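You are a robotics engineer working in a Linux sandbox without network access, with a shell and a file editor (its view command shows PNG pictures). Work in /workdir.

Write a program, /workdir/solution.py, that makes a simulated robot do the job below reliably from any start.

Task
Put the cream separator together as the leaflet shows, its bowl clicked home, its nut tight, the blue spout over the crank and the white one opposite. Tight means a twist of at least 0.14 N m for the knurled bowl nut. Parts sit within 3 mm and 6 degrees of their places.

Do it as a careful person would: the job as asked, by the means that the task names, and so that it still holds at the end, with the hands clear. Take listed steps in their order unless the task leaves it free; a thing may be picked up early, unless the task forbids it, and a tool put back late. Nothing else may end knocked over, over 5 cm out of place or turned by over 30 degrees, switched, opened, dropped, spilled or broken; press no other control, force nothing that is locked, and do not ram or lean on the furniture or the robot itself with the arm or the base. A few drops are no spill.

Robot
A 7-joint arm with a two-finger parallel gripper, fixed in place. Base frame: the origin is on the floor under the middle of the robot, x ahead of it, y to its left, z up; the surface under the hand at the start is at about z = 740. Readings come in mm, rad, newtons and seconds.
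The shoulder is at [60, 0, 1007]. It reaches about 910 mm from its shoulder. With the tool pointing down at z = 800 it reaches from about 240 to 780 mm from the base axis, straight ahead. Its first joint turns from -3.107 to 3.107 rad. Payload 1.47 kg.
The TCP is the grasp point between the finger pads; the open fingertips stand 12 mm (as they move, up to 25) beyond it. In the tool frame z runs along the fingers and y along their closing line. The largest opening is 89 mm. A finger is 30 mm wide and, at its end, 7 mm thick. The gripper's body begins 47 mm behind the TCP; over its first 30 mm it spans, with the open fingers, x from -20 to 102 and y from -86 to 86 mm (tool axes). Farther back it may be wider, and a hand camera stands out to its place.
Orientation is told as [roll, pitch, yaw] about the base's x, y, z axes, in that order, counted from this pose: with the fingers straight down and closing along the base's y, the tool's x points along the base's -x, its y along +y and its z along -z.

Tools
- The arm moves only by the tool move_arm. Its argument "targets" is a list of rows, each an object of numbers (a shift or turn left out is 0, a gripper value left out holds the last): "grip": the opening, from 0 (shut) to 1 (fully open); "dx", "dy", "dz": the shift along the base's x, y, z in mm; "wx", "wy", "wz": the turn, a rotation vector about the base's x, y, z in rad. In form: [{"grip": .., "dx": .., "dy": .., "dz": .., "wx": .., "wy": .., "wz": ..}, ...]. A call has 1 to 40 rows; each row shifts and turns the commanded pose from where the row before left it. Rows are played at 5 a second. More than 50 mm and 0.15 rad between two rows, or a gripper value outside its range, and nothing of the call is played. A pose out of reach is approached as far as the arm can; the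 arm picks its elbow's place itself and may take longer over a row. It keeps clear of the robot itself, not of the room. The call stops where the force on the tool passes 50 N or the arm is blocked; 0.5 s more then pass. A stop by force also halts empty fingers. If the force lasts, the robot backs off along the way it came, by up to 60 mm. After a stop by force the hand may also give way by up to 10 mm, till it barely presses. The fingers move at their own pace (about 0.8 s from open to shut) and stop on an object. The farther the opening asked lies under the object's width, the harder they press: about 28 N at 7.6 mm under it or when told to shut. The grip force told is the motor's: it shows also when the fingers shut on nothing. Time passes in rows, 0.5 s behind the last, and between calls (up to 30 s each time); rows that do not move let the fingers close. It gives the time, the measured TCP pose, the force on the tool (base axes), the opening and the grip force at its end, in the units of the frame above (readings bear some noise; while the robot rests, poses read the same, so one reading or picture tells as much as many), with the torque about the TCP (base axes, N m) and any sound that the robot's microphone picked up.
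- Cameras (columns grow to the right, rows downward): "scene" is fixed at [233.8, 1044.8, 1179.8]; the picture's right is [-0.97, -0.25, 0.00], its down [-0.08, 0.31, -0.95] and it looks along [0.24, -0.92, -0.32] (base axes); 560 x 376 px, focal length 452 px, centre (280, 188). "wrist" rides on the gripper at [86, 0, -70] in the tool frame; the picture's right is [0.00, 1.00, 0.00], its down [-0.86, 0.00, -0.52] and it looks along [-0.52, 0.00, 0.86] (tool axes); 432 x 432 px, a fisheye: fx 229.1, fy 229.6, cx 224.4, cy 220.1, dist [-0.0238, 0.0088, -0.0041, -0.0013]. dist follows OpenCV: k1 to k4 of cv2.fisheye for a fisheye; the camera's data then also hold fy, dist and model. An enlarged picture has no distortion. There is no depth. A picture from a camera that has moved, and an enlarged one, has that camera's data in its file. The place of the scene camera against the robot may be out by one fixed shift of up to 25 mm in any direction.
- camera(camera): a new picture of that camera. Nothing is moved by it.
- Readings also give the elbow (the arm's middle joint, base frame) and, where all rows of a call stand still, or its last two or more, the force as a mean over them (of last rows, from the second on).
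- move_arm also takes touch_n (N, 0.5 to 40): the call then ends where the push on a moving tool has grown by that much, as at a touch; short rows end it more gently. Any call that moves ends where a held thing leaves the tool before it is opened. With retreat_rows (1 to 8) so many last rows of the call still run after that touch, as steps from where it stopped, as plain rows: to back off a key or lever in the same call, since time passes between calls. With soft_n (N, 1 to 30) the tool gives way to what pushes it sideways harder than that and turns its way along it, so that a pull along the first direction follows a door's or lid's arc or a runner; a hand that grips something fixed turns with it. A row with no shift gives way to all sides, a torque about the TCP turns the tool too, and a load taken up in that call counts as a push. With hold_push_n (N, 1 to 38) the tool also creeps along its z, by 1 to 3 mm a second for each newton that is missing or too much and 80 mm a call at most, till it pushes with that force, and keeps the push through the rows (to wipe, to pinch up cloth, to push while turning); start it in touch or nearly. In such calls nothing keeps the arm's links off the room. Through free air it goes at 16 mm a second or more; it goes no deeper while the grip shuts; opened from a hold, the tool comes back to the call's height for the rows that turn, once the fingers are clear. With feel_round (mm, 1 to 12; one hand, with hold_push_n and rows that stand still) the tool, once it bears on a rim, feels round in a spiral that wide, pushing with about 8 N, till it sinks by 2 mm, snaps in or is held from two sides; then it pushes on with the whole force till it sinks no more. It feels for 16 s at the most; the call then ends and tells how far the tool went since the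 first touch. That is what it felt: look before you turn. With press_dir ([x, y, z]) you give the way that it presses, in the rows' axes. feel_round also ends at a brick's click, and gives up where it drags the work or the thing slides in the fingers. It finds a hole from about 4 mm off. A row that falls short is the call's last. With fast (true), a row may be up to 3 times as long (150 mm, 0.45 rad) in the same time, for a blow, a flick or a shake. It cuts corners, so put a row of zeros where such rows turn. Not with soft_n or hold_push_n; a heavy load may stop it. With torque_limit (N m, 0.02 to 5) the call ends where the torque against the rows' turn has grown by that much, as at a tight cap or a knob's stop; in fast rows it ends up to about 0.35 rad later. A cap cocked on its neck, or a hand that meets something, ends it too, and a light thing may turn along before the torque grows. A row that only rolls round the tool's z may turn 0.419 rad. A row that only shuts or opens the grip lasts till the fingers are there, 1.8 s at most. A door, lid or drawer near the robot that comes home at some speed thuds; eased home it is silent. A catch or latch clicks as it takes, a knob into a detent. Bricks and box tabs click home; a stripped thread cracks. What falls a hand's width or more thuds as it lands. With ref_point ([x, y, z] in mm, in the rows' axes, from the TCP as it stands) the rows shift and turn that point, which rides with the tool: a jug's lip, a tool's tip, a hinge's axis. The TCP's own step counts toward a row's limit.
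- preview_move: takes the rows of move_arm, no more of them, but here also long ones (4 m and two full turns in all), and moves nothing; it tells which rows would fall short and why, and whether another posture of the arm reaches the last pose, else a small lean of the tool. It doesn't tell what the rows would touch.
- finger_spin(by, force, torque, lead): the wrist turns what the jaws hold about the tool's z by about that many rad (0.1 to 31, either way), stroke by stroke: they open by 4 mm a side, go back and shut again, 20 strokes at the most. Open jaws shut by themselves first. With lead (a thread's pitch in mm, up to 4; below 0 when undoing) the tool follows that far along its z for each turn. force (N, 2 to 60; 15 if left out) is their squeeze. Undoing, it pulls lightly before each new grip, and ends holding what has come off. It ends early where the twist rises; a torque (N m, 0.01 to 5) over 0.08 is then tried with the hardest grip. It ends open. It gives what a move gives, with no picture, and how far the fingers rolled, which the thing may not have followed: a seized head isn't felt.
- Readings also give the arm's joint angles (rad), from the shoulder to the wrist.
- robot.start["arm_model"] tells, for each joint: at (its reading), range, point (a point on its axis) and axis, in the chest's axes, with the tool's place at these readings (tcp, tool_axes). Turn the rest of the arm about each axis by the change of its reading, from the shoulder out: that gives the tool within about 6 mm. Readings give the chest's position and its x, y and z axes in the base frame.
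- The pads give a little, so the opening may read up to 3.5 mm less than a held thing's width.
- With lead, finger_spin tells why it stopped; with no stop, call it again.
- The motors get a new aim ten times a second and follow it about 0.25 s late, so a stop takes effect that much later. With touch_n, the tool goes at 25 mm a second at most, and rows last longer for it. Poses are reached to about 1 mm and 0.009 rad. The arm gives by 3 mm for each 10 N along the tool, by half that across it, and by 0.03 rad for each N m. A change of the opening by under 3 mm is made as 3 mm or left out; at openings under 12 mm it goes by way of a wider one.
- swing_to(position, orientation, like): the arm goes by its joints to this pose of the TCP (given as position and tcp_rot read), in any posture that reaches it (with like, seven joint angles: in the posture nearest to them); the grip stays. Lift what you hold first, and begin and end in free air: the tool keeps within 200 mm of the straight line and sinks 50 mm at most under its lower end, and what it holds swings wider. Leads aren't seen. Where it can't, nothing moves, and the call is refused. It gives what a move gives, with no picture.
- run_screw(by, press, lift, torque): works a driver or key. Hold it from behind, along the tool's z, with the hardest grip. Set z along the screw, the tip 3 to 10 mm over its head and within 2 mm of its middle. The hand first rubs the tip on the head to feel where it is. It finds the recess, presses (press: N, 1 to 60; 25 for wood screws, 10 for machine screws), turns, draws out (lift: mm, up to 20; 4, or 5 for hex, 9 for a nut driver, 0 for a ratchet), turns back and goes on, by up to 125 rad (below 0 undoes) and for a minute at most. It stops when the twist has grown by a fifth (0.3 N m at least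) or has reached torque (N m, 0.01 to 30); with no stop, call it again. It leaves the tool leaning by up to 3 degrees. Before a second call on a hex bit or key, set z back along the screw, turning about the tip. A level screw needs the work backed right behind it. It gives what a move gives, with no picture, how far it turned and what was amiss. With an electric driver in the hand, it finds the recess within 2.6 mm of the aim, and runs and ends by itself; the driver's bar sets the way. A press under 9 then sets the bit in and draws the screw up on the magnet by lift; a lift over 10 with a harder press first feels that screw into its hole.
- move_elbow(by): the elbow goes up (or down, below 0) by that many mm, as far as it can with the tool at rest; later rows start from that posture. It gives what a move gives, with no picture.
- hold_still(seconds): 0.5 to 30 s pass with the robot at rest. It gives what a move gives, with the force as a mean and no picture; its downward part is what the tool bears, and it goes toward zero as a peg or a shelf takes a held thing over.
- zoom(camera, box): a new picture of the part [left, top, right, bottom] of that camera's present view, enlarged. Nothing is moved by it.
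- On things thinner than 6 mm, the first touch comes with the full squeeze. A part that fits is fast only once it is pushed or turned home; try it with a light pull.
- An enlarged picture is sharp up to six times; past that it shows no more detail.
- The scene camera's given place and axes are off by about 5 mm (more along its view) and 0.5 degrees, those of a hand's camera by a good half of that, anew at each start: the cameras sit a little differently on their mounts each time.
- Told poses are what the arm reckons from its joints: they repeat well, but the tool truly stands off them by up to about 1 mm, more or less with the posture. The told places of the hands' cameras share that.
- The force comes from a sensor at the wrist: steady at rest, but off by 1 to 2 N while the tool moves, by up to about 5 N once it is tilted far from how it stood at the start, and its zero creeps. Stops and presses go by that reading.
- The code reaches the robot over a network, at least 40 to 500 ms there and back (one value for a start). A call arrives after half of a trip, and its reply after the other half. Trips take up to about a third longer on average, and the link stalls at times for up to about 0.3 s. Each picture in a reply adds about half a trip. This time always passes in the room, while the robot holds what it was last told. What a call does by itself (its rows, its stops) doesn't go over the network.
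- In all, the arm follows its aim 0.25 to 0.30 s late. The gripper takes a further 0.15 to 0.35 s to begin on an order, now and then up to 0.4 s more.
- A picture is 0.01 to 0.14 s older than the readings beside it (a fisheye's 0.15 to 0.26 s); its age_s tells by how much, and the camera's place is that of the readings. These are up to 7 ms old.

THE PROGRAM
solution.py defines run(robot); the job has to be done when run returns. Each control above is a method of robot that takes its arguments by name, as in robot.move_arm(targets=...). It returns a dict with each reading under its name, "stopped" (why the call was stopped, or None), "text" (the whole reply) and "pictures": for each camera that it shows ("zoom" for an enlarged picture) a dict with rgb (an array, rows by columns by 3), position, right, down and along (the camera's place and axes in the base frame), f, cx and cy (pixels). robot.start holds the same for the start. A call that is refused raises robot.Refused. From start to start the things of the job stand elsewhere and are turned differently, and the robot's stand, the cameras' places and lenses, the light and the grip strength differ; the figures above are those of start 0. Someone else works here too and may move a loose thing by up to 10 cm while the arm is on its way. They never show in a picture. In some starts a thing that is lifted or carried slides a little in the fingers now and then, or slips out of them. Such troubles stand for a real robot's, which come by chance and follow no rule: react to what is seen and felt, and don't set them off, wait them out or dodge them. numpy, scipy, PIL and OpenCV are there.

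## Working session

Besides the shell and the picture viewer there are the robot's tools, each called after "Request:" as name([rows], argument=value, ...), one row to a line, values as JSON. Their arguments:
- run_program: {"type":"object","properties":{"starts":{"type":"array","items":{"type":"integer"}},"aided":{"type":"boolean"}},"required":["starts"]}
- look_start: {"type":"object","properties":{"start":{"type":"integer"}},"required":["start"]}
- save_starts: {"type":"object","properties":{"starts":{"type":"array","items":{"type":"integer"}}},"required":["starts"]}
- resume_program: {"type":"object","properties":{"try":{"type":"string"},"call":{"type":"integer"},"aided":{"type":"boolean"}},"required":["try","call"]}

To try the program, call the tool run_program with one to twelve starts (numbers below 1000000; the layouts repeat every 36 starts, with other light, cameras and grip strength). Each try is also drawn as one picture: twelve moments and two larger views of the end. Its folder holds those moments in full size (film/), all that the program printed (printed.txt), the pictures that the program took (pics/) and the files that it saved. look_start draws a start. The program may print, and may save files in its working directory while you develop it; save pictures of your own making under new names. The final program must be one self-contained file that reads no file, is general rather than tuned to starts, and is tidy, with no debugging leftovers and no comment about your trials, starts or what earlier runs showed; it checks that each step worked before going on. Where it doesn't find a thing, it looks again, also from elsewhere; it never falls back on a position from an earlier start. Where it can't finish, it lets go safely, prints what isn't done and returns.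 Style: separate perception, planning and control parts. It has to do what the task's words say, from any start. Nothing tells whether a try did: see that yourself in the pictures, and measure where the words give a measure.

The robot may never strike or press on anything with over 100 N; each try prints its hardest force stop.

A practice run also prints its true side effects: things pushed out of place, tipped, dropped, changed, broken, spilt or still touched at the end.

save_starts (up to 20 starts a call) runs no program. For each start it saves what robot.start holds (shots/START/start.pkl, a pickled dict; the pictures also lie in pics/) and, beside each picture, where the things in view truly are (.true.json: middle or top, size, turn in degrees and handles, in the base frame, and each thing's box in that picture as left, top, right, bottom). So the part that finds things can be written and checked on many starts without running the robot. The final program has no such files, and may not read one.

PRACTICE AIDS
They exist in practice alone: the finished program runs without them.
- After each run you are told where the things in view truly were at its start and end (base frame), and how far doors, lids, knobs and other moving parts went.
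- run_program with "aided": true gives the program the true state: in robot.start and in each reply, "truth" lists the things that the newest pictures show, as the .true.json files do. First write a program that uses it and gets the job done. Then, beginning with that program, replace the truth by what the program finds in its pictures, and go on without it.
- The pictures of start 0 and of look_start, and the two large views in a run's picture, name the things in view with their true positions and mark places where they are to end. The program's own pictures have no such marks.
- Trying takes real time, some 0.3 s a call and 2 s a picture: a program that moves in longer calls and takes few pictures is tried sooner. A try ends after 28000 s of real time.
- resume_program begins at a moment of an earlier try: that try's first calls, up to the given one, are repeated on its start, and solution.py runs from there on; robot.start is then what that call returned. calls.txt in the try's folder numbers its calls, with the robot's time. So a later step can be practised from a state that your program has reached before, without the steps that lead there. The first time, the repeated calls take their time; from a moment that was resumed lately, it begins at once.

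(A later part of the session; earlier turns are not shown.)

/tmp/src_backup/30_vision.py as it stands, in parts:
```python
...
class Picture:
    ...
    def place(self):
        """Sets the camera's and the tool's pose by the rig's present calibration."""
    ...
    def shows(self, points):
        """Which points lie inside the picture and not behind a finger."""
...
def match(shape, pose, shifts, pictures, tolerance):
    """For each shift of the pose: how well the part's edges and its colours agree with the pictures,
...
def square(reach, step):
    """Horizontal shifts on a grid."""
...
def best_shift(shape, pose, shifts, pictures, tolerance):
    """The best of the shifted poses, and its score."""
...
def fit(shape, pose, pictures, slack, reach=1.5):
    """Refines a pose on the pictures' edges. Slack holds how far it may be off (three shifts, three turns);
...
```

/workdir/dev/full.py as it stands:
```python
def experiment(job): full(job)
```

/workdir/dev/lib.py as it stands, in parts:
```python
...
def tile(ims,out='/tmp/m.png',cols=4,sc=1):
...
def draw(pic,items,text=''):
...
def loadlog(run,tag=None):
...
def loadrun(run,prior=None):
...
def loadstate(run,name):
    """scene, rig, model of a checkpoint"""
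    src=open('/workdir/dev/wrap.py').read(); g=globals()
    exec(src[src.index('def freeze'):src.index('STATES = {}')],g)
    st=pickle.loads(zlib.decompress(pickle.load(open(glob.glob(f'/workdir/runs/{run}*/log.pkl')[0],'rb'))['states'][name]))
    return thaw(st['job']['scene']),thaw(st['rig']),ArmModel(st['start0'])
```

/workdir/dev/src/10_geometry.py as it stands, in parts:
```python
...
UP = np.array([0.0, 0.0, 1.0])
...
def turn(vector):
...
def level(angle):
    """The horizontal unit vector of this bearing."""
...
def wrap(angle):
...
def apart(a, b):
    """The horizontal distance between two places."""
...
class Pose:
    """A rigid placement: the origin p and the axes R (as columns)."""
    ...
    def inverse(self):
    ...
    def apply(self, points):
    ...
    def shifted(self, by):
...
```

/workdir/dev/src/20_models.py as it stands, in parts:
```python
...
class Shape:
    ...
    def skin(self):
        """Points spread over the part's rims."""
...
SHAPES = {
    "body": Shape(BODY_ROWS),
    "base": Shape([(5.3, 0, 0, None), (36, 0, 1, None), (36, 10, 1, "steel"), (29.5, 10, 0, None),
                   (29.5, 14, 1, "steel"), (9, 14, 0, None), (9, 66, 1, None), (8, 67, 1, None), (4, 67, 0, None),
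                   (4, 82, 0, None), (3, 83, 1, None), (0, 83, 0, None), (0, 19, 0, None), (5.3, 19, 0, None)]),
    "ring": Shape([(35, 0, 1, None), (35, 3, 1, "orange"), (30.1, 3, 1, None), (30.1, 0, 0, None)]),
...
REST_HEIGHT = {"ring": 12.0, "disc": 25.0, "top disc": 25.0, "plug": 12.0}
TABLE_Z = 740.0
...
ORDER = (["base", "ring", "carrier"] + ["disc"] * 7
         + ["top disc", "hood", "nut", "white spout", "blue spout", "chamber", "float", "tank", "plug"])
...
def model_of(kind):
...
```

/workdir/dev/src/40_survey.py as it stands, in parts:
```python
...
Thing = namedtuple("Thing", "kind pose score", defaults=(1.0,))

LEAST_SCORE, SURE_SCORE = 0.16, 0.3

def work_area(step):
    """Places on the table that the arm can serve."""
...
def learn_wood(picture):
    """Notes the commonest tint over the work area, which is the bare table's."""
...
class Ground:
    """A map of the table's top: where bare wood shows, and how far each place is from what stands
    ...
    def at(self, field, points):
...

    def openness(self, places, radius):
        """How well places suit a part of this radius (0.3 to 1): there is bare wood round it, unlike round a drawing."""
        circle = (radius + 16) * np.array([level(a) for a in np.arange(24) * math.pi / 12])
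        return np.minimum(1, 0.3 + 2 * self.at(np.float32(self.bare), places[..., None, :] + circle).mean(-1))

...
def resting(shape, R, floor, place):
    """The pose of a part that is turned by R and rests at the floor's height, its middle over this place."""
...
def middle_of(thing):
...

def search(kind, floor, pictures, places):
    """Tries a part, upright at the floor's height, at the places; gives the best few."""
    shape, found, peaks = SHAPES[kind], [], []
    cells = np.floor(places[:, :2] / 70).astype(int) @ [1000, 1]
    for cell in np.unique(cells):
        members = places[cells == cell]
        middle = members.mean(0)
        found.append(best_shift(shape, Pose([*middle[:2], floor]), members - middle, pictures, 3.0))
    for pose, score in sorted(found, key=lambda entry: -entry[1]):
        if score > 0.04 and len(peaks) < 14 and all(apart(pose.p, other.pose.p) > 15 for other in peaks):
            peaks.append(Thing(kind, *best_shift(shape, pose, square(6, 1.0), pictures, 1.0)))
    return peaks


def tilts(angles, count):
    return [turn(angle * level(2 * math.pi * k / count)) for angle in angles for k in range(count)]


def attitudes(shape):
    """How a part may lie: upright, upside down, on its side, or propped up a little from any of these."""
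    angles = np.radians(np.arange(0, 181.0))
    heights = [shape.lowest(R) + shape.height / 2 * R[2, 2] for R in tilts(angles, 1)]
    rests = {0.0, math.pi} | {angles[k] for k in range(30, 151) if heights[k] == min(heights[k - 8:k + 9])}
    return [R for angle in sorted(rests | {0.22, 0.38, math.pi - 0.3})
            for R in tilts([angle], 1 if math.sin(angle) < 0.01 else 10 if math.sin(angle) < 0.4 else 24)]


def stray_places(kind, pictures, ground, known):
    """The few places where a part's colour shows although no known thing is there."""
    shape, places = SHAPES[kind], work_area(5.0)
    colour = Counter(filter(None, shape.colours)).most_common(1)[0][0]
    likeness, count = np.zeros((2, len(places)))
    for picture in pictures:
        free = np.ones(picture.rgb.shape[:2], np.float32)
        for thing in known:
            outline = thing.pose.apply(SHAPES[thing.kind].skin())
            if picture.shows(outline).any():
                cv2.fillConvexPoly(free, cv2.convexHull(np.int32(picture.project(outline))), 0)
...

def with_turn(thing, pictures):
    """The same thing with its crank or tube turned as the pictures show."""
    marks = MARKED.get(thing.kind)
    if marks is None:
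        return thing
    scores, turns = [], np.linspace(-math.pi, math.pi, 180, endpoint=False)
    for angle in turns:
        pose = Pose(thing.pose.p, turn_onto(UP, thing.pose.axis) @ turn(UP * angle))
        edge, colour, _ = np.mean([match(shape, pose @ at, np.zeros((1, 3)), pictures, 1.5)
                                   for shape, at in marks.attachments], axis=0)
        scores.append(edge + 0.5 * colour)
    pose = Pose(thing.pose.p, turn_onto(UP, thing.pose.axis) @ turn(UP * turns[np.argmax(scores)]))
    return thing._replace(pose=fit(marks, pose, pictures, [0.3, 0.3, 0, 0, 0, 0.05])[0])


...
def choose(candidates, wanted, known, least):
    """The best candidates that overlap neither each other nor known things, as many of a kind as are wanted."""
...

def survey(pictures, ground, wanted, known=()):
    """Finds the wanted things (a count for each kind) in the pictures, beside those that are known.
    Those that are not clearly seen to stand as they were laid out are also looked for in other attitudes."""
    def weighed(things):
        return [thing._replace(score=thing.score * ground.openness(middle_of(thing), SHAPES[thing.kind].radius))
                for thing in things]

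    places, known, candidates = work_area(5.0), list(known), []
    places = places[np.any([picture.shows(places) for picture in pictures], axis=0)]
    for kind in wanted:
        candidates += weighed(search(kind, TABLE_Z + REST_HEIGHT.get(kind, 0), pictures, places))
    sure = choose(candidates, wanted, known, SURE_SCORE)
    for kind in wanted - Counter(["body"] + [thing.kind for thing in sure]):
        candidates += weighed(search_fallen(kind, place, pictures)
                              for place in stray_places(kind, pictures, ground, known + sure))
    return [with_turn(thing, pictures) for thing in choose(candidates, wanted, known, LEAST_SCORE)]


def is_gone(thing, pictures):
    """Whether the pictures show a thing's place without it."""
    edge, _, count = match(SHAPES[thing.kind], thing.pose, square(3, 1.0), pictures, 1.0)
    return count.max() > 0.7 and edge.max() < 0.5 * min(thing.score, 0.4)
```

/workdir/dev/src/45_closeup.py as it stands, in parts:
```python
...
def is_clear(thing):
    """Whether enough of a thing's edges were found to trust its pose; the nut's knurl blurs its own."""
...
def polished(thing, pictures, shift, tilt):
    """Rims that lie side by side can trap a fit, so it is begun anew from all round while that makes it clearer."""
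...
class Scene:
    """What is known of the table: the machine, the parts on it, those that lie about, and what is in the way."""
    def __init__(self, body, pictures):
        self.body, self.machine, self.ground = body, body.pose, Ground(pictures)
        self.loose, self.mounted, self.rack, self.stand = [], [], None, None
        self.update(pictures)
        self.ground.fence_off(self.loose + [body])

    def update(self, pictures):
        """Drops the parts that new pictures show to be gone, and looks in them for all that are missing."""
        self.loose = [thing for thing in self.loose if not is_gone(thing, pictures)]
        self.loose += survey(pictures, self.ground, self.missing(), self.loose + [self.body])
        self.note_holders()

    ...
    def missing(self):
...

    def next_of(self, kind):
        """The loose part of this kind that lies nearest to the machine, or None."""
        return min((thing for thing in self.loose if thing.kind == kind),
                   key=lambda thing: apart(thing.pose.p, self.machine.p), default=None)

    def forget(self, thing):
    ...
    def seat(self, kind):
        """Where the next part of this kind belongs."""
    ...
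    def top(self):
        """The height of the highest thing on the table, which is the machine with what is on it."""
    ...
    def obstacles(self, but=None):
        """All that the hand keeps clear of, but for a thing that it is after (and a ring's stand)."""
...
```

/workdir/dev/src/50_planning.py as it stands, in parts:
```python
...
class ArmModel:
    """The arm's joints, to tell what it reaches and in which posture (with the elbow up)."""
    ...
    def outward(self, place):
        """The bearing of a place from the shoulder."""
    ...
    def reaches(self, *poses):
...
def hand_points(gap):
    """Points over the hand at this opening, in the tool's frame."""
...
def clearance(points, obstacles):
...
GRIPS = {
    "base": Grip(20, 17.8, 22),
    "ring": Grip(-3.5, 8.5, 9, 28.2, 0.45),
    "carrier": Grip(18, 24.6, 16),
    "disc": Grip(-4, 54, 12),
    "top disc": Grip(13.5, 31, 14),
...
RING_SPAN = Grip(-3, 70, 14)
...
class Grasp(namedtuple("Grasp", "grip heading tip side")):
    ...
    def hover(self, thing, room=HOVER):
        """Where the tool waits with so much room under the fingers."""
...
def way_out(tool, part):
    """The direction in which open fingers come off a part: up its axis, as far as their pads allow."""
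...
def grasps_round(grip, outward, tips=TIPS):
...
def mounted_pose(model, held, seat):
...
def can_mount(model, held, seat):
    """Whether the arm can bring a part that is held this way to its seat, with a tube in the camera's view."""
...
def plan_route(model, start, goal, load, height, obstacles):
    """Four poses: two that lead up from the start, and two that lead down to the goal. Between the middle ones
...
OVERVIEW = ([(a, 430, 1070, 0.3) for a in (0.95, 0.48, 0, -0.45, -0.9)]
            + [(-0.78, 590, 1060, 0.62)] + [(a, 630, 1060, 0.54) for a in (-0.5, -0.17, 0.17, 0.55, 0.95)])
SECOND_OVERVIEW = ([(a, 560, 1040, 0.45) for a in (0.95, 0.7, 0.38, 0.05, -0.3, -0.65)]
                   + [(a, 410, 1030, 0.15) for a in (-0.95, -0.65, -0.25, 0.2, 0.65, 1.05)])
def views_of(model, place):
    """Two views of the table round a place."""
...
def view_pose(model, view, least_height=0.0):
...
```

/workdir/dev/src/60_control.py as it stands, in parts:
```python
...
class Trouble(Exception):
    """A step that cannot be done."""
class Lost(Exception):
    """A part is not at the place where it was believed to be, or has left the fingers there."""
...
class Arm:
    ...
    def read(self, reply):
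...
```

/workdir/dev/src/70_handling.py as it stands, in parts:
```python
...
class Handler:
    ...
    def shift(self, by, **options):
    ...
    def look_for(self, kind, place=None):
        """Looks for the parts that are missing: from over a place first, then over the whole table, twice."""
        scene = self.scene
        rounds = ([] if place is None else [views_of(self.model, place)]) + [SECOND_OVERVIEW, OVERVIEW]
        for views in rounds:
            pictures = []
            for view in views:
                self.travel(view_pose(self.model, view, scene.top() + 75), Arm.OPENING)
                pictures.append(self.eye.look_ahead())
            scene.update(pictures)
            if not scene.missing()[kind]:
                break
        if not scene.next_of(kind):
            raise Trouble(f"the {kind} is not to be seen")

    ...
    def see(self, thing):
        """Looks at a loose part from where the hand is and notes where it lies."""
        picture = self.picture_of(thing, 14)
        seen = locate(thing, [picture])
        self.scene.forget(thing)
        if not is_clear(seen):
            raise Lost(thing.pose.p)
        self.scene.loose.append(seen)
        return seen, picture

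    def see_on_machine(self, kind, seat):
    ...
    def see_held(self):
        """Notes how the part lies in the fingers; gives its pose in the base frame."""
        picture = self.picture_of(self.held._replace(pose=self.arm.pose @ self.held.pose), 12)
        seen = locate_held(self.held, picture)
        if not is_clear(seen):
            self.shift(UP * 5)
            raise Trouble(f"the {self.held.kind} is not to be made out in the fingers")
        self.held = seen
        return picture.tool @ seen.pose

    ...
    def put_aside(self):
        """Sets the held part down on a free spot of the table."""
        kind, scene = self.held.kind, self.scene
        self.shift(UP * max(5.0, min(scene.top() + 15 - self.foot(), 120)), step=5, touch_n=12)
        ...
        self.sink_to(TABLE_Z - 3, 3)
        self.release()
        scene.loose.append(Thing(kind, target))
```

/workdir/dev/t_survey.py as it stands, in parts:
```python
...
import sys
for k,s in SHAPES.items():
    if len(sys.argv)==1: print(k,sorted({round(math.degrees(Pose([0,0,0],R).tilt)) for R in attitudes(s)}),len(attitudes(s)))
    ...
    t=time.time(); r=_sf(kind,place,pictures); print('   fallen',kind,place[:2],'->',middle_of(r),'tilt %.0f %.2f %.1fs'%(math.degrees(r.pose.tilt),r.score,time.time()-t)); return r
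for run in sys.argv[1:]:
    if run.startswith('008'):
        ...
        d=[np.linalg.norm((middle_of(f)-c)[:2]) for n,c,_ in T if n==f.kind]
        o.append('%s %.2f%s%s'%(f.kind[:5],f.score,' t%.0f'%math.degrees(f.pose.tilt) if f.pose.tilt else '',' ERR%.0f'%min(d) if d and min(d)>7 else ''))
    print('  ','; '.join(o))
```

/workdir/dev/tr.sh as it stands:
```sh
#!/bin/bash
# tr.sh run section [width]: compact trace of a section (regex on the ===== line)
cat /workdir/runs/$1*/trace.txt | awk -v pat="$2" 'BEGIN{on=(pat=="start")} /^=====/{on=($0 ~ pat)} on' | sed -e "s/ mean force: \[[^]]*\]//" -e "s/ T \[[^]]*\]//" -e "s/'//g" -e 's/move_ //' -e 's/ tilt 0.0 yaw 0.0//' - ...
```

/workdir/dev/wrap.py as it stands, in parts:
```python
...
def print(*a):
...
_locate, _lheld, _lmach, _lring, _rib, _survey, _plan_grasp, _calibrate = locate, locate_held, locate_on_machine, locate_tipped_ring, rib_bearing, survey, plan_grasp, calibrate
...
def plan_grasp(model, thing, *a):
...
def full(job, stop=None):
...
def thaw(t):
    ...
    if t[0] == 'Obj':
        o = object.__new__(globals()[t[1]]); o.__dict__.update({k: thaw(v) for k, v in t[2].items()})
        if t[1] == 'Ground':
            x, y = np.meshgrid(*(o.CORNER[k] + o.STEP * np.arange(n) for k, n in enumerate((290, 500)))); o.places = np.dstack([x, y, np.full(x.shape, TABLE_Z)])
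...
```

```bash
cd /workdir; python3 - <<'E'
p='dev/src/40_survey.py'; s=open(p).read()
a=s.index('def search(kind'); b=s.index('def with_turn')
s=s[:a]+'''def tilts(angles, count):
    return [turn(angle * level(2 * math.pi * k / count)) for angle in angles for k in range(count)]


def search(kind, turns, floor, pictures, places):
    """Tries a part at the places, resting at the floor's height in each of these turns; gives the best few."""
    shape, found, peaks = SHAPES[kind], [], []
    cells = np.floor(places[:, :2] / 70).astype(int) @ [1000, 1]
    for cell in np.unique(cells):
        members = places[cells == cell]
        middle = members.mean(0)
        found += [best_shift(shape, resting(shape, R, floor, middle), members - middle, pictures, 3.0) for R in turns]
    for pose, score in sorted(found, key=lambda entry: -entry[1]):
        if score > 0.04 and len(peaks) < 14 and all(apart(pose.p, other.pose.p) > 15 for other in peaks):
            pose, score = best_shift(shape, pose, square(6, 1.0), pictures, 1.0)
            if pose.tilt > 0.01:
                pose, _ = fit(shape, pose, pictures, [3, 3, 1, 0.1, 0.1, 0], 3.0)
                pose, score = best_shift(shape, pose, square(1, 1.0), pictures, 1.0)
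            peaks.append(Thing(kind, pose, score))
    return peaks


'''+s[b:]
a=s.index('def survey'); b=s.index('def is_gone')
s=s[:a]+'''def survey(pictures, ground, wanted, known=()):
    """Finds the wanted things (a count for each kind) in the pictures, beside those that are known.
    Unless it is clearly seen to stand upright, a part without a holder is also looked for leaning on something."""
    def weighed(things):
        return [thing._replace(score=thing.score * ground.openness(middle_of(thing), SHAPES[thing.kind].radius))
                for thing in things]

    places, known, candidates = work_area(5.0), list(known), []
    places = places[np.any([picture.shows(places) for picture in pictures], axis=0)]
    for kind in wanted:
        candidates += weighed(search(kind, [np.eye(3)], TABLE_Z + REST_HEIGHT.get(kind, 0), pictures, places))
    sure = choose(candidates, wanted, known, SURE_SCORE)
    places = places[ground.at(ground.inland, places) > 20]
    for thing in sure + known:
        places = places[np.linalg.norm((places - middle_of(thing))[:, :2], axis=1) > SHAPES[thing.kind].radius + 10]
    for kind in wanted - Counter([thing.kind for thing in sure]):
        if kind != "body" and kind not in REST_HEIGHT:
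            candidates += weighed(search(kind, tilts([0.32], 10), TABLE_Z, pictures, places))
    return [with_turn(thing, pictures) for thing in choose(candidates, wanted, known, LEAST_SCORE)]


'''+s[b:]
s=s.replace('''        return np.minimum(1, 0.3 + 2 * self.at(np.float32(self.bare), places[..., None, :] + circle).mean(-1))''','''        wood = self.at(np.float32(self.bare), place + circle).mean()
        return float(min(1, 0.3 + 2 * wood) * (1 if self.at(self.inland, place[None])[0] > 10 else 0.6))''')
s=s.replace('''    def openness(self, places, radius):
        """How well places suit a part of this radius (0.3 to 1): there is bare wood round it, unlike round a drawing."""''','''    def openness(self, place, radius):
        """How well a place suits a part of this radius (up to 1): there is bare wood round it, unlike round a drawing."""''')
open(p,'w').write(s)
p='dev/t_survey.py'; s=open(p).read()
a=s.index('for k,s in'); b=s.index('for run in')
s=s[:a]+'''_s=search
def search(kind,turns,*a):
    t=time.time(); r=_s(kind,turns,*a)
    if len(turns)>1 or kind=='carrier': print('   ',kind,len(turns),'%.1fs'%(time.time()-t),'; '.join('%s t%.0f %.2f'%(middle_of(f)[:2].astype(int),math.degrees(f.pose.tilt),f.score) for f in sorted(r,key=lambda f:-f.score)[:5]))
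    return r
'''+s[b:]
s=s.replace("o.append(","if f.score<0.3 or f.pose.tilt>0.01 or (d and min(d)>7) or f.kind=='carrier': o.append(")
open(p,'w').write(s)
E
(python3 dev/t_survey.py 036_start1 036_start2 008_start5 008_start0 008_start3 008_start7 > /tmp/a.txt &  python3 dev/t_survey.py 008_start6 008_start1 008_start2 008_start4 008_start8 008_start9 > /tmp/b.txt; wait); cat /tmp/a.txt /tmp/b.txt
```

```text
    carrier 1 0.7s [585 316] t0 0.26; [501 315] t0 0.24; [500 385] t0 0.24; [502 175] t0 0.23; [419 -18] t0 0.22
    carrier 10 6.0s [452  98] t21 0.29; [327 628] t16 0.17; [335 695] t20 0.15; [330 694] t10 0.15; [334 745] t20 0.13
036_start1 21s missing {}
   carri 0.29 t21; plug 0.27
    carrier 1 0.7s [591 295] t0 0.29; [611 434] t0 0.27; [694 420] t0 0.26; [602 366] t0 0.22; [675 281] t0 0.21
    carrier 10 6.3s [492  15] t13 0.31; [306 662] t20 0.15; [488  19] t16 0.13; [309 656] t21 0.13; [488   9] t19 0.12
036_start2 21s missing {}
   carri 0.31 t13; plug 0.30
    carrier 1 0.7s [643 397] t0 0.25; [557 533] t0 0.24; [363  78] t0 0.24; [642 534] t0 0.23; [642 465] t0 0.23
    carrier 10 6.1s [559 465] t14 0.25; [398 445] t14 0.25; [563 323] t11 0.24; [558 390] t16 0.19; [585 191] t14 0.17
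    hood 10 7.2s [405 452] t16 0.17; [400 450] t14 0.17; [402 459] t15 0.16; [399 438] t17 0.16; [413 456] t18 0.15
008_start5 27s missing {'hood': 1, 'plug': 1}
   float 0.42 ERR8; disc 0.28; disc 0.26; carri 0.25 t14 ERR315; disc 0.23
    carrier 1 0.7s [693 444] t0 0.30; [484 379] t0 0.24; [482 310] t0 0.24; [564 306] t0 0.24; [567 376] t0 0.23
    carrier 10 6.0s [685 445] t18 0.17; [299 670] t16 0.15; [696 436] t22 0.11; [690 435] t21 0.10; [697 446] t16 0.10
008_start0 20s missing {}
   carri 0.30; plug 0.27
    carrier 1 0.7s [596 276] t0 0.32; [597 347] t0 0.29; [761 316] t0 0.28; [682 277] t0 0.27; [598 138] t0 0.24
    carrier 10 6.2s [594 204] t16 0.20; [593 214] t23 0.20; [600 207] t14 0.20; [760 311] t9 0.19; [908 382] t23 0.15
008_start3 20s missing {'disc': 1}
   carri 0.28; plug 0.18
    carrier 1 0.7s [674 392] t0 0.27; [587 547] t0 0.26; [504 406] t0 0.25; [587 478] t0 0.25; [505 336] t0 0.24
    carrier 10 5.7s [669 389] t12 0.21; [ 845 -415] t24 0.15; [664 393] t25 0.12; [ 872 -178] t20 0.11; [ 832 -411] t16 0.09
008_start7 20s missing {}
   plug 0.28; carri 0.27
    carrier 1 0.7s [ 844 -384] t0 0.28; [526 170] t0 0.26; [526 309] t0 0.25; [527 378] t0 0.24; [611 309] t0 0.24
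    carrier 10 6.0s [497  48] t22 0.25; [360 695] t22 0.17; [305 643] t23 0.17; [389 750] t18 0.16; [342 743] t20 0.14
008_start6 21s missing {}
   plug 0.26; carri 0.25 t22
    carrier 1 0.7s [584 312] t0 0.24; [501 313] t0 0.23; [502 172] t0 0.23; [500 382] t0 0.22; [584 383] t0 0.21
    carrier 10 5.7s [452  95] t21 0.29; [332 626] t21 0.16; [341 694] t20 0.16; [325 745] t18 0.15; [299 649] t14 0.14
008_start1 19s missing {}
   carri 0.29 t21; plug 0.27
    carrier 1 0.7s [614 434] t0 0.26; [594 294] t0 0.25; [697 421] t0 0.25; [605 365] t0 0.23; [688 351] t0 0.22
    carrier 10 6.0s [495  13] t15 0.29; [305 662] t23 0.16; [491  16] t14 0.16; [302 662] t18 0.13; [310 -70] t18 0.12
008_start2 20s missing {}
   carri 0.29 t15; plug 0.21
    carrier 1 0.7s [764 251] t0 0.27; [539 373] t0 0.25; [625 305] t0 0.24; [541 303] t0 0.24; [622 373] t0 0.24
    carrier 10 6.1s [763 250] t10 0.15; [761 249] t13 0.14; [350 628] t18 0.13; [360 696] t19 0.13; [309 652] t18 0.12
008_start4 20s missing {}
   carri 0.27; plug 0.24
    carrier 1 0.7s [581 461] t0 0.25; [367 177] t0 0.25; [493 324] t0 0.25; [358  27] t0 0.24; [579 392] t0 0.23
    carrier 10 5.5s [360  27] t6 0.28; [486 256] t17 0.21; [492 250] t12 0.21; [356  28] t14 0.15; [493 259] t19 0.14
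008_start8 19s missing {}
   disc 0.28; carri 0.28 t6; plug 0.17
    carrier 1 0.7s [707 464] t0 0.30; [601 455] t0 0.25; [615 524] t0 0.25; [534 540] t0 0.23; [378  87] t0 0.23
    carrier 10 5.6s [705 462] t4 0.27; [699 463] t16 0.16; [701 457] t21 0.12; [386 -79] t22 0.08; [ 903 -255] t19 0.08
008_start9 19s missing {}
   carri 0.30; plug 0.20
```

```bash
cd /workdir; python3 - <<'E'
p='dev/src/40_survey.py'; s=open(p).read()
s=s.replace("LEAST_SCORE, SURE_SCORE = 0.16, 0.3","LEAST_SCORE, FAIR_SCORE, SURE_SCORE = 0.14, 0.23, 0.3")
s=s.replace('''def survey(pictures, ground, wanted, known=()):
    """Finds the wanted things (a count for each kind) in the pictures, beside those that are known.
    Unless it is clearly seen to stand upright, a part without a holder is also looked for leaning on something."""
    def weighed(things):
        return [thing._replace(score=thing.score * ground.openness(middle_of(thing), SHAPES[thing.kind].radius))
                for thing in things]
''','''def survey(pictures, ground, wanted, known=(), mistakes=()):
    """Finds the wanted things (a count for each kind) in the pictures, beside those that are known.
    Unless it is clearly seen to stand upright, a part without a holder is also looked for leaning on something.
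    A find counts for less where a close look has proved one like it to be a mistake."""
    def weighed(things):
        for thing in things:
            doubts = sum(other.kind == thing.kind and apart(other.pose.p, thing.pose.p) < 15 for other in mistakes)
            weight = 0.7 ** doubts * ground.openness(middle_of(thing), SHAPES[thing.kind].radius)
            yield thing._replace(score=thing.score * weight)
''')
open(p,'w').write(s)
p='dev/src/45_closeup.py'; s=open(p).read()
s=s.replace("self.loose, self.mounted, self.rack, self.stand = [], [], None, None","self.loose, self.mounted, self.mistakes, self.rack, self.stand = [], [], [], None, None")
s=s.replace('''        """Drops the parts that new pictures show to be gone, and looks in them for all that are missing."""
        self.loose = [thing for thing in self.loose if not is_gone(thing, pictures)]
        self.loose += survey(pictures, self.ground, self.missing(), self.loose + [self.body])
''','''        """Drops the parts that new pictures leave in doubt, and looks in them for all that are missing."""
        self.loose = [thing for thing in self.loose if not is_in_doubt(thing, pictures)]
        self.loose += survey(pictures, self.ground, self.missing(), self.loose + [self.body], self.mistakes)
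''')
s=s.replace('''    def next_of(self, kind):''','''    def is_sure_of(self, kind):
        return not self.missing()[kind] and all(thing.score > FAIR_SCORE for thing in self.loose if thing.kind == kind)

    def next_of(self, kind):''')
open(p,'w').write(s)
p='dev/src/40_survey.py'; s=open(p).read()
a=s.index('def is_gone')
s=s[:a]+'''def is_in_doubt(thing, pictures):
    """Whether the pictures show the place of a thing that was never clearly seen, or show it without the thing."""
    edge, _, count = match(SHAPES[thing.kind], thing.pose, square(3, 1.0), pictures, 1.0)
    return count.max() > 0.7 and (thing.score < FAIR_SCORE or edge.max() < 0.5 * min(thing.score, 0.4))
'''
open(p,'w').write(s)
p='dev/src/70_handling.py'; s=open(p).read()
s=s.replace('''        scene = self.scene
        rounds = ([] if place is None else [views_of(self.model, place)]) + [SECOND_OVERVIEW, OVERVIEW]
        for views in rounds:
            pictures = []
''','''        scene, pictures = self.scene, []
        for views in ([] if place is None else [views_of(self.model, place)]) + [SECOND_OVERVIEW, OVERVIEW]:
''')
s=s.replace("            if not scene.missing()[kind]:\n","            if scene.is_sure_of(kind):\n")
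s=s.replace('''        if not is_clear(seen):
            raise Lost(thing.pose.p)
        self.scene.loose.append(seen)
''','''        if not is_clear(seen):
            self.scene.mistakes.append(thing)
            raise Lost(thing.pose.p)
        self.scene.loose.append(seen)
''')
s=s.replace('''            self.shift(UP * 5)
            raise Trouble(f"the {self.held.kind} is not to be made out in the fingers")
''','''            raise Lost(self.put_aside())
''')
s=s.replace('''        """Sets the held part down on a free spot of the table."""''','''        """Sets the held part down on a free spot of the table, and gives that spot."""''')
s=s.replace('''        scene.loose.append(Thing(kind, target))''','''        return spot''')
open(p,'w').write(s)
p='dev/wrap.py'; s=open(p).read()
s=s.replace('''def survey(pictures, ground, wanted, known=()):
    r = _survey(pictures, ground, wanted, known)''','''def survey(pictures, ground, wanted, *a):
    r = _survey(pictures, ground, wanted, *a)''')
s=s.replace("        if t[1] == 'Ground':","        if t[1] == 'Scene': o.__dict__.setdefault('mistakes', [])\n        if t[1] == 'Ground':\n            o.__dict__.setdefault('inland', np.full((500, 290), 99, np.float32))")
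open(p,'w').write(s)
E
cat > dev/t_plan.py <<'E'
exec(open('/workdir/dev/lib.py').read())
import sys
for run in sys.argv[1:]:
    st=int(run.split('start')[1]); start=pickle.load(open(f'/workdir/shots/{st}/start.pkl','rb')); model=ArmModel(start)
    rig,pics=loadlog(run); rig.offset=np.mean([p.offset for p in pics],0)
    for p in pics: p.place(); learn_wood(p)
    body=survey(pics,Ground(pics),Counter(['body']))[0]; scene=Scene(body,pics); o=[]
    aim=view_pose(model,OVERVIEW[2])
    for kind in ORDER:
        th=scene.next_of(kind); seat=scene.seat(kind)
        if th is None: o.append(kind+' MISSING'); scene.mounted.append(Thing(kind,seat)); continue
        obs=scene.obstacles(but=th); out=model.outward(th.pose.p)
        if kind=='ring': g=plan_grasp(model,th,grasps_round(RING_SPAN,out,[0]),obs)
        else: g=plan_grasp(model,th,grasps_round(GRIPS[kind],out),obs,lambda held:can_mount(model,held,seat))
        if g is None: o.append('%s NO GRASP r%.0f'%(kind,apart(th.pose.p,model.shoulder)))
        else:
            pose=g.pose(th); room=clearance(np.vstack([pose.apply(hand_points(g.opening))+way_out(pose,th.pose)*r for r in (0,25,55)]),obs)
            r1=plan_route(model,aim,g.hover(th),hand_points(g.opening),scene.top()+35,scene.obstacles())
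            scene.forget(th); held=th._replace(pose=pose.inverse()@th.pose); tgt=mounted_pose(model,held,seat)
            load=np.vstack([hand_points(g.grip.width),held.pose.apply(model_of(kind).skin())])
            goal=Pose([*tgt.p[:2],scene.top()+15],tgt.R)@held.pose.inverse()
            lift=model.reaches(pose.shifted(UP*60))
            r2=plan_route(model,pose.shifted(UP*60),goal,load,scene.top()+35,scene.obstacles())
            at=tgt@held.pose.inverse(); room2=clearance(at.apply(hand_points(g.grip.width+0.7*g.grip.spare)),scene.obstacles())
            if g.tip or room<6 or not r1 or not r2 or not lift or room2<0: o.append('%s r%.0f tip%.2f room %.0f/%.0f%s'%(kind,apart(th.pose.p,model.shoulder),g.tip,room,room2,'' if r1 and r2 and lift else ' ROUTE %s %s %s'%(bool(r1),bool(r2),lift)))
            aim=goal
        scene.forget(th); scene.mounted.append(Thing(kind,seat))
    print(run,'body r%.0f'%apart(body.pose.p,model.shoulder),'; '.join(o),flush=True)
E
(python3 dev/t_plan.py 008_start{0,1,2,3,4} > /tmp/a.txt 2>&1 &  python3 dev/t_plan.py 008_start{5,6,7,8,9} > /tmp/b.txt 2>&1; wait); cat /tmp/a.txt /tmp/b.txt
```

```text
008_start0 body r468 carrier r773 tip0.30 room 30/9; nut r788 tip0.30 room 94/6
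008_start1 body r472 float r739 tip0.15 room 90/10
008_start2 body r524 carrier r441 tip0.45 room 27/9; disc r720 tip0.15 room 10/4; disc r765 tip0.30 room 9/4; nut r759 tip0.30 room 31/6
008_start3 body r575 carrier r769 tip0.30 room 28/9; disc MISSING; nut r733 tip0.15 room 29/6; float r733 tip0.30 room 23/10; tank r764 tip0.15 room 123/54; plug r627 tip0.30 room 24/47
008_start4 body r522 carrier r747 tip0.15 room 64/9; nut r759 tip0.30 room 70/6; tank r864 tip0.45 room 88/54
008_start5 body r471 disc r745 tip0.15 room 10/4; disc r730 tip0.15 room 10/4; disc r789 tip0.45 room 7/4; hood MISSING; float r838 tip0.60 room 44/10
008_start6 body r517 carrier r441 tip0.45 room 8/9; nut r743 tip0.15 room 48/6
008_start7 body r483 carrier r729 tip0.15 room 34/9; disc r760 tip0.30 room 9/4; tank r806 tip0.00 room 96/54 ROUTE True True False
008_start8 body r469 float r724 tip0.15 room 87/10
008_start9 body r481 carrier r796 tip0.45 room 35/9; disc r764 tip0.30 room 9/4; disc r719 tip0.15 room 10/4; nut r754 tip-0.30 room 42/6; float r758 tip0.30 room 71/10
```

```bash
cd /workdir; python3 dev/build.py dev dev/full.py
```

```text
(no output)
```

Request:
run_program(starts=[4,5,6])

```text
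start 4: the program ran to its end; ended at 980 s after 584 calls; force stops 0; side effects: none; picture: runs/040_start4/film.png
truly, at the start (base frame, mm): bowl ring middle [430.0, 210.0, 753.0], turned -90.0 degrees; disc carrier middle [764.0, 251.0, 762.0], turned -52.0 degrees; separator disc middle [540.0, 371.0, 771.0], turned -88.0 degrees; separator disc middle [542.0, 301.0, 771.0], turned -88.0 degrees; separator disc middle [545.0, 231.0, 771.0], turned -88.0 degrees; separator disc middle [547.0, 161.0, 771.0], turned -88.0 degrees; separator disc middle [624.0, 374.0, 771.0], turned -88.0 degrees; separator disc middle [626.0, 304.0, 771.0], turned -88.0 degrees; separator disc middle [629.0, 234.0, 771.0], turned -88.0 degrees; top disc middle [631.0, 164.0, 777.0], turned -88.0 degrees; bowl hood middle [424.0, 313.0, 768.0], turned -35.0 degrees; skim milk spout middle [448.0, -72.0, 764.0], turned 113.0 degrees; cream spout middle [613.0, -309.0, 756.0], turned -9.0 degrees; float chamber middle [699.0, -44.0, 763.0], turned -54.0 degrees; milk float middle [765.0, 125.0, 750.0], turned -88.0 degrees; milk tank middle [752.0, -518.0, 784.0], turned -89.0 degrees
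truly, at the end (base frame, mm): skim milk spout middle [580.0, -16.0, 892.0], turned -91.0 degrees; cream spout middle [581.0, -85.0, 922.0], turned -90.0 degrees; float chamber middle [580.0, -50.0, 955.0], turned 31.0 degrees; milk tank middle [581.0, -50.0, 1015.0], turned -23.0 degrees; tap plug middle [581.0, -50.0, 1035.0], turned -103.0 degrees
! SLID tank d [-5.01 -0.2  -3.88] w [ 1.12 -0.15  0.55] share 0.86 world [ 750.69 -511.81  803.02] tilt 1.7 yaw 0.1
! done

start 5: the program ran to its end; ended at 98 s after 72 calls; force stops 0; side effects: none; picture: runs/040_start5/film.png
truly, at the start (base frame, mm): bowl ring middle [430.0, 257.0, 753.0], turned -121.0 degrees; disc carrier middle [587.0, 193.0, 768.0], turned -30.0 degrees; separator disc middle [561.0, 535.0, 771.0], turned -89.0 degrees; separator disc middle [562.0, 465.0, 771.0], turned -89.0 degrees; separator disc middle [564.0, 395.0, 771.0], turned -89.0 degrees; separator disc middle [565.0, 325.0, 771.0], turned -89.0 degrees; separator disc middle [645.0, 536.0, 771.0], turned -89.0 degrees; separator disc middle [646.0, 466.0, 771.0], turned -89.0 degrees; separator disc middle [648.0, 396.0, 771.0], turned -89.0 degrees; top disc middle [649.0, 326.0, 777.0], turned -89.0 degrees; bowl hood middle [403.0, 453.0, 768.0], turned 71.0 degrees; skim milk spout middle [437.0, -147.0, 764.0], turned -137.0 degrees; cream spout middle [381.0, -366.0, 756.0], turned -3.0 degrees; float chamber middle [676.0, 4.0, 763.0], turned -166.0 degrees; milk float middle [851.0, 298.0, 750.0], turned 30.0 degrees; milk tank middle [659.0, -427.0, 784.0], turned 91.0 degrees
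truly, at the end (base frame, mm): bowl ring middle [430.0, 257.0, 753.0], turned -121.0 degrees; disc carrier middle [587.0, 193.0, 768.0], turned -30.0 degrees; separator disc middle [561.0, 535.0, 771.0], turned -89.0 degrees; separator disc middle [562.0, 465.0, 771.0], turned -89.0 degrees; separator disc middle [564.0, 395.0, 771.0], turned -89.0 degrees; separator disc middle [565.0, 325.0, 771.0], turned -89.0 degrees; separator disc middle [645.0, 536.0, 771.0], turned -89.0 degrees; separator disc middle [646.0, 466.0, 771.0], turned -89.0 degrees; separator disc middle [648.0, 396.0, 771.0], turned -89.0 degrees; top disc middle [649.0, 326.0, 777.0], turned -89.0 degrees; bowl hood middle [403.0, 453.0, 768.0], turned 71.0 degrees; skim milk spout middle [437.0, -147.0, 764.0], turned -137.0 degrees; cream spout middle [381.0, -366.0, 756.0], turned -3.0 degrees; float chamber middle [676.0, 4.0, 763.0], turned -166.0 degrees; milk float middle [851.0, 298.0, 750.0], turned 30.0 degrees; milk tank middle [659.0, -427.0, 784.0], turned 91.0 degrees
! FAILED  <run_path>.Trouble: the separator's body is not to be seen call 72

start 6: the program ran to its end; ended at 1202 s after 621 calls; force stops 0; side effects: none; picture: runs/040_start6/film.png
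truly, at the start (base frame, mm): bowl ring middle [423.0, 259.0, 753.0], turned -91.0 degrees; disc carrier middle [502.0, 47.0, 770.0], turned -159.0 degrees; separator disc middle [533.0, 379.0, 771.0], turned -91.0 degrees; separator disc middle [533.0, 309.0, 771.0], turned -91.0 degrees; separator disc middle [532.0, 239.0, 771.0], turned -91.0 degrees; separator disc middle [531.0, 169.0, 771.0], turned -91.0 degrees; separator disc middle [617.0, 378.0, 771.0], turned -91.0 degrees; separator disc middle [617.0, 308.0, 771.0], turned -91.0 degrees; separator disc middle [616.0, 238.0, 771.0], turned -91.0 degrees; top disc middle [615.0, 168.0, 777.0], turned -91.0 degrees; bowl hood middle [493.0, 507.0, 768.0], turned -51.0 degrees; skim milk spout middle [463.0, -224.0, 764.0], turned 172.0 degrees; cream spout middle [434.0, -417.0, 756.0], turned 51.0 degrees; float chamber middle [683.0, -262.0, 763.0], turned 167.0 degrees; milk float middle [718.0, -52.0, 750.0], turned 142.0 degrees; milk tank middle [662.0, -496.0, 784.0], turned 133.0 degrees
truly, at the end (base frame, mm): skim milk spout middle [582.0, -17.0, 892.0], turned -91.0 degrees; cream spout middle [580.0, -85.0, 922.0], turned -90.0 degrees; float chamber middle [581.0, -50.0, 955.0], turned -176.0 degrees; milk tank middle [580.0, -51.0, 1015.0], turned -149.0 degrees; tap plug middle [580.0, -50.0, 1035.0], turned -135.0 degrees
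! LOST carrier [492.9  35.3 826.4] ['set_on', 'pick_up', 'shift', 'move', 'check_hold'] call 136
! OFF carrier [-6.8  -6.56 10.44] tilt 0.5 yaw -0.0 share 0.64
! OFF carrier [4.19 6.26 2.16] tilt 12.6 yaw 0.0 share 0.30
! SLID plug d [-1.65 -0.06  3.44] w [ 0.05  0.75 -0.01] share 0.72 world [ 579.77  -49.49 1070.35] tilt 0.9 yaw -43.8
! OFF plug [0.4  0.72 4.26] tilt 1.4 yaw 0.0 share 0.81
! done
```

```bash
cd /workdir; grep -E "^SURVEY|^CALIB" runs/040_start5/trace.txt | cut -c1-200;  grep -E "^CALIB" runs/040_start[46]/trace.txt runs/036*/trace.txt; dev/tr.sh 040_start6 '2 carrier' 210 | head -60; python3 dev/show.py 040_start5 11:17 3 0.9
```

```text
SURVEY {'body': 1} -> body [528  45   0] t0 0.40
CALIBRATED [530.37  48.89 740.  ] 0.55 [-0.78  1.26 -0.02] [13.39  0.11  0.43]
SURVEY {'body': 1} -> body [529  47   0] t0 0.29
CALIBRATED [530.5  49.1 740. ] 0.54 [-0.49  1.45 -0.13] [13.41 -1.31 -0.82]
runs/040_start4/trace.txt:CALIBRATED [579.96 -50.21 740.  ] 0.90 [ 0.31 -1.54  1.43] [-2.79  0.12 -0.06]
runs/040_start6/trace.txt:CALIBRATED [580.39 -49.93 740.  ] 0.89 [ 1.12 -2.86 -4.49] [ 2.01 -0.03 -0.65]
runs/036_start1/trace.txt:CALIBRATED [529.92 -50.16 740.  ] 0.93 [-1.22  1.38  0.27] [ 6.62 -3.66 -1.89]
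runs/036_start2/trace.txt:CALIBRATED [580.26  -0.21 740.  ] 0.92 [-1.45  2.86  4.33] [ 1.06 -0.57 -0.02]
runs/036_start3/trace.txt:CALIBRATED [ 630.  -100.3  740. ] 0.90 [ 3.06 -2.3   1.08] [ 4.05  0.57 -0.38]
===== 2 carrier
GRASP carrier heading 0.38 (out 0.13) tip 0.60 side 0
 #126 {d: [0.0, 0.0, 59.2]} t228 [574.6, -107.0, 1013.3] F [0.0, 0.3, -0.1] gap 14.8 0.1 
 #127 swing {} t230 [496.2, 0.2, 1018.4] F [0.1, 0.1, 0.4] gap 14.8 0.0 
 #128 {d: [0.0, 0.0, 0.0], g: 40.6} t232 [496.6, 0.1, 1017.7] F [0.0, 0.1, 0.6] gap 40.3 0.0
 #129 {d: [0.0, 0.0, -153.7]} t234 [496.9, -0.1, 864.7] F [0.0, 0.2, 0.5] gap 40.7 0.1 
p39 SEE carrier [501.99  55.31 749.93] tilt 21.7 yaw 0.0 moved [ 0.16 -1.11  0.92] share 0.91
 #131 {d: [-3.4, 20.4, -36.7]} t236 [493.1, 21.1, 827.4] F [-0.5, -0.1, 0.7] gap 40.7 0.0 
 #132 {touch_n: 4, d: [0.2, 14.1, -35.3]} t238 [493.1, 35.4, 792.4] F [0.0, 0.0, 0.3] gap 40.3 0.1 
p40 SEE carrier [502.24  55.41 749.95] tilt 21.7 yaw 0.0 moved [0.25 0.1  0.03] share 0.91
 #134 {d: [0.0, 0.0, 0.0], g: 0.0} t241 [493.0, 35.1, 792.7] F [-0.1, -0.4, 0.7] gap 24.7 27.7
 #135 {touch_n: 15, d: [0.0, 0.0, 25.0]} t243 [493.1, 35.5, 817.5] F [0.2, 0.0, 0.4] gap 24.3 0.0 
 #136 {d: [0.0, 0.0, 35.0]} t244 [492.9, 35.3, 826.4] F [0.0, 0.0, 0.5] gap 0.0 18.7 the held thing left the tool; the commanded pose is now the measured one
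! LOST carrier [492.9  35.3 826.4] [set_on, pick_up, shift, move, check_hold] call 136
 #137 {d: [0.0, 0.0, 50.0]} t245 [492.2, 35.4, 875.8] F [0.0, 0.1, 0.5] gap 0.0 19.3 
p41 ! OFF carrier [-6.8  -6.56 10.44] tilt 0.5 yaw -0.0 share 0.64
 #139 {d: [0.0, 0.0, 140.9]} t248 [492.1, 35.4, 1017.2] F [-0.1, 0.1, 0.5] gap 0.0 19.3 
 #140 swing {} t251 [580.1, -49.8, 1022.0] F [-0.3, 0.3, 0.2] gap 0.0 18.5 
 #141 {d: [0.0, 0.0, 0.0], g: 88.8} t254 [579.9, -49.8, 1021.8] F [-0.2, 0.2, 0.1] gap 88.9 0.0
p42  #143 swing {} t258 [580.3, -49.7, 1021.8] F [-0.4, 0.1, 0.1] gap 88.9 0.1 
p43 ! OFF carrier [4.19 6.26 2.16] tilt 12.6 yaw 0.0 share 0.30
 #145 swing {} t262 [469.5, -7.6, 1059.8] F [-0.3, 0.0, 0.1] gap 88.9 0.1 
p44  #147 swing {} t264 [463.6, 74.1, 1059.9] F [-0.3, 0.2, 0.2] gap 88.9 0.1 
p45 SURVEY {carrier: 1} -> carrier [492  65   9] t19 0.24
GRASP carrier heading 0.15 (out 0.15) tip 0.00 side 0
 #149 swing {} t269 [459.8, 40.5, 1006.1] F [-0.6, 0.3, 0.3] gap 88.9 0.1 
 #150 {d: [0.0, 0.0, 0.0], g: 40.6} t271 [459.6, 40.7, 1006.0] F [-0.3, 0.2, 0.1] gap 40.3 0.0
 #151 {d: [0.0, 0.0, -139.9]} t273 [459.4, 40.4, 865.2] F [0.2, 0.2, 0.1] gap 40.3 0.0 
p46 SEE carrier [492.97  65.74 749.94] tilt 21.8 yaw -2.9 moved [0.84 0.56 1.4 ] share 0.87
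 #153 {d: [8.6, 7.9, -40.5]} t275 [468.7, 48.4, 825.1] F [-0.5, 0.0, 0.1] gap 40.3 0.0 
 #154 {touch_n: 4, d: [11.7, 7.9, -35.3]} t277 [480.8, 57.1, 790.0] F [-0.3, 0.1, 0.4] gap 40.3 0.1 
p47 SEE carrier [492.99  65.56 749.99] tilt 21.7 yaw -2.9 moved [ 0.02 -0.19  0.06] share 0.90
 #156 {d: [0.0, 0.0, 0.0], g: 0.0} t280 [480.7, 56.9, 790.1] F [-0.4, -0.2, 0.5] gap 24.7 28.3
 #157 {touch_n: 15, d: [0.0, 0.0, 25.0]} t282 [480.0, 56.6, 815.1] F [-0.3, 0.0, -0.2] gap 24.7 27.8 
 #158 {d: [0.0, 0.0, 35.0]} t283 [480.4, 56.8, 849.6] F [-0.1, -0.3, 0.3] gap 24.7 27.6 
p48 HELD carrier d [-0.29 -0.37 -0.2 ] w [-0.09  0.03 -0.04] share 0.89 world [492.24  66.03 809.67] tilt 21.8 yaw -2.7
 #160 {d: [0.0, 0.0, 181.5]} t286 [479.7, 57.0, 1031.5] F [0.0, 0.2, -0.2] gap 24.7 27.8 
 #161 swing {} t288 [581.8, -50.9, 1023.6] F [-0.2, 0.6, -0.5] gap 24.7 27.3 
 #162 {d: [0.0, 0.0, -20.0]} t289 [581.3, -50.6, 1005.3] F [-0.3, 0.6, 0.1] gap 24.7 27.7 
p49 HELD carrier d [-0.01  0.04 -0.1 ] w [ 0.03 -0.1   0.  ] share 0.87 world [580.64 -50.18 961.93] tilt 0.2 yaw -14.8
 #164 {touch_n: 3, d: [0.0, 0.0, -24.9]} t292 [581.9, -50.6, 979.2] F [-0.3, 0.2, 0.0] gap 24.7 27.7 
p50 HELD carrier d [ 0.03 -0.06 -0.03] w [0.07 0.02 0.  ] share 0.84 world [581.18 -50.22 936.47] tilt 0.3 yaw -14.8
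 #166 {d: [-0.8, 0.5, 0.5]} t294 [581.1, -49.9, 980.1] F [-0.3, -0.1, -0.3] gap 24.7 28.1 
p51 HELD carrier d [-0.01 -0.01  0.  ] w [ 0.02 -0.01 -0.  ] share 0.85 world [580.42 -49.7  937.52] tilt 0.3 yaw -14.8
 #168 {touch_n: 3, d: [0.0, 0.0, -50.9]} t298 [581.0, -49.9, 928.7] F [0.2, 0.2, -0.5] gap 24.7 27.6 
 #169 {touch_n: 3, d: [0.0, 0.0, -12.0]} t300 [581.0, -50.1, 920.2] F [0.0, 0.1, 0.5] gap 24.7 27.8 TOUCH
 #170 {d: [0.0, 0.0, 0.0], g: 35.8} t302 [581.0, -50.1, 920.2] F [-0.4, 0.2, 0.2] gap 35.7 0.0
 #171 {d: [0.5, -0.0, 76.0]} t304 [580.9, -49.2, 995.9] F [-0.2, 0.3, -0.1] gap 35.7 0.0 
p52 ON carrier [-0.06  0.02 -0.15] tilt 0.1 yaw -0.0 share 0.81
 #173 hold_ {seconds: 0.5} t306 [581.1, -49.4, 996.2] F [-0.4, 0.0, 0.1] gap 35.7 0.1
== checkpoint 2 call 173
```

View /tmp/m.png

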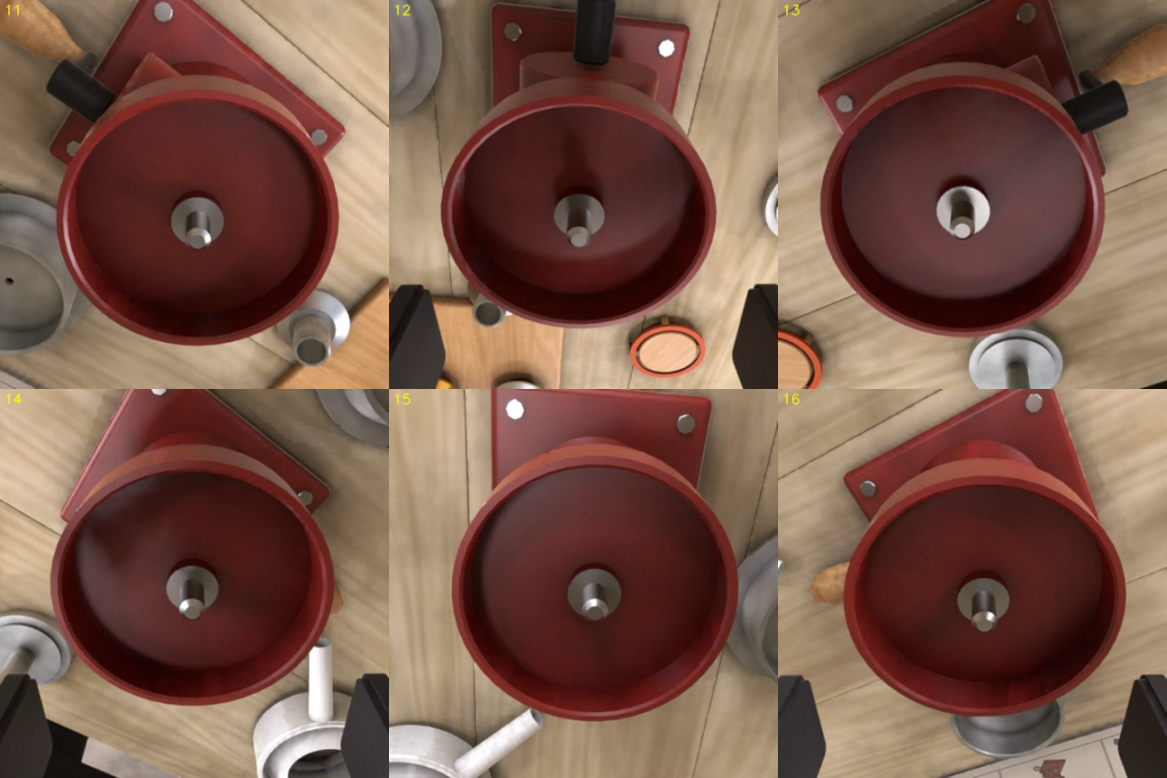

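```bash
cd /workdir; cat > /tmp/t.py <<'E'
exec(open('/workdir/dev/lib.py').read())
rig,pics=loadrun('040_start5')
for p in pics[11:17]: print(p.offset[:3],p.offset[3:]*1000,p.f,p.centre,p.rgb.shape)
body=Pose([530.4,49,740]); ims=[]
for p in pics[11:17]:
    a,_=best_shift(SHAPES['body'],body,square(12,1.0),[p],0.7); b,sh=fit(SHAPES['body'],a,[p],[5,5,5,0,0,0])
    r=polished(Thing('body',b,sh),[p],[5,5,5],0)
    print(a.p,b.p,'%.2f'%sh,r.pose.p,'%.2f'%r.score); ims.append(draw(p,[(SHAPES['body'],body)]))
tile(ims[:3],cols=3)
E
python3 /tmp/t.py
```

```text
[-1.49 -1.23 -0.16] [-0.    0.39  0.36] 593.8 [214.9 305.8] (432, 432, 3)
[-1.37 -1.82  0.23] [ 0.38 -1.29 -1.11] 458.1 [219.  235.5] (432, 432, 3)
[-1.03 -1.69  0.37] [-0.72 -2.26 -0.3 ] 591.9 [214.9 310.3] (432, 432, 3)
[-0.83 -1.64  0.03] [ 0.6  -2.18 -1.85] 460.9 [215.  235.6] (432, 432, 3)
[-1.24 -1.64 -0.37] [ 0.54 -1.14 -3.63] 592.4 [218.2 307.5] (432, 432, 3)
[-1.34 -1.77  0.  ] [ 1.23 -0.85 -1.64] 466.6 [212.3 235.8] (432, 432, 3)
[530.4  49.  740. ] [530.2   49.07 741.1 ] 0.60 [530.2   49.07 741.1 ] 0.60
[530.4  49.  740. ] [530.31  49.24 739.05] 0.61 [530.31  49.24 739.05] 0.61
[530.4  49.  740. ] [530.61  48.75 741.38] 0.63 [530.61  48.75 741.38] 0.63
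[530.4  49.  740. ] [530.36  48.72 739.03] 0.59 [530.36  48.72 739.03] 0.59
[530.4  49.  740. ] [530.31  49.14 741.09] 0.63 [530.31  49.14 741.09] 0.63
[530.4  49.  740. ] [530.69  48.93 738.93] 0.59 [530.69  48.93 738.93] 0.59
```

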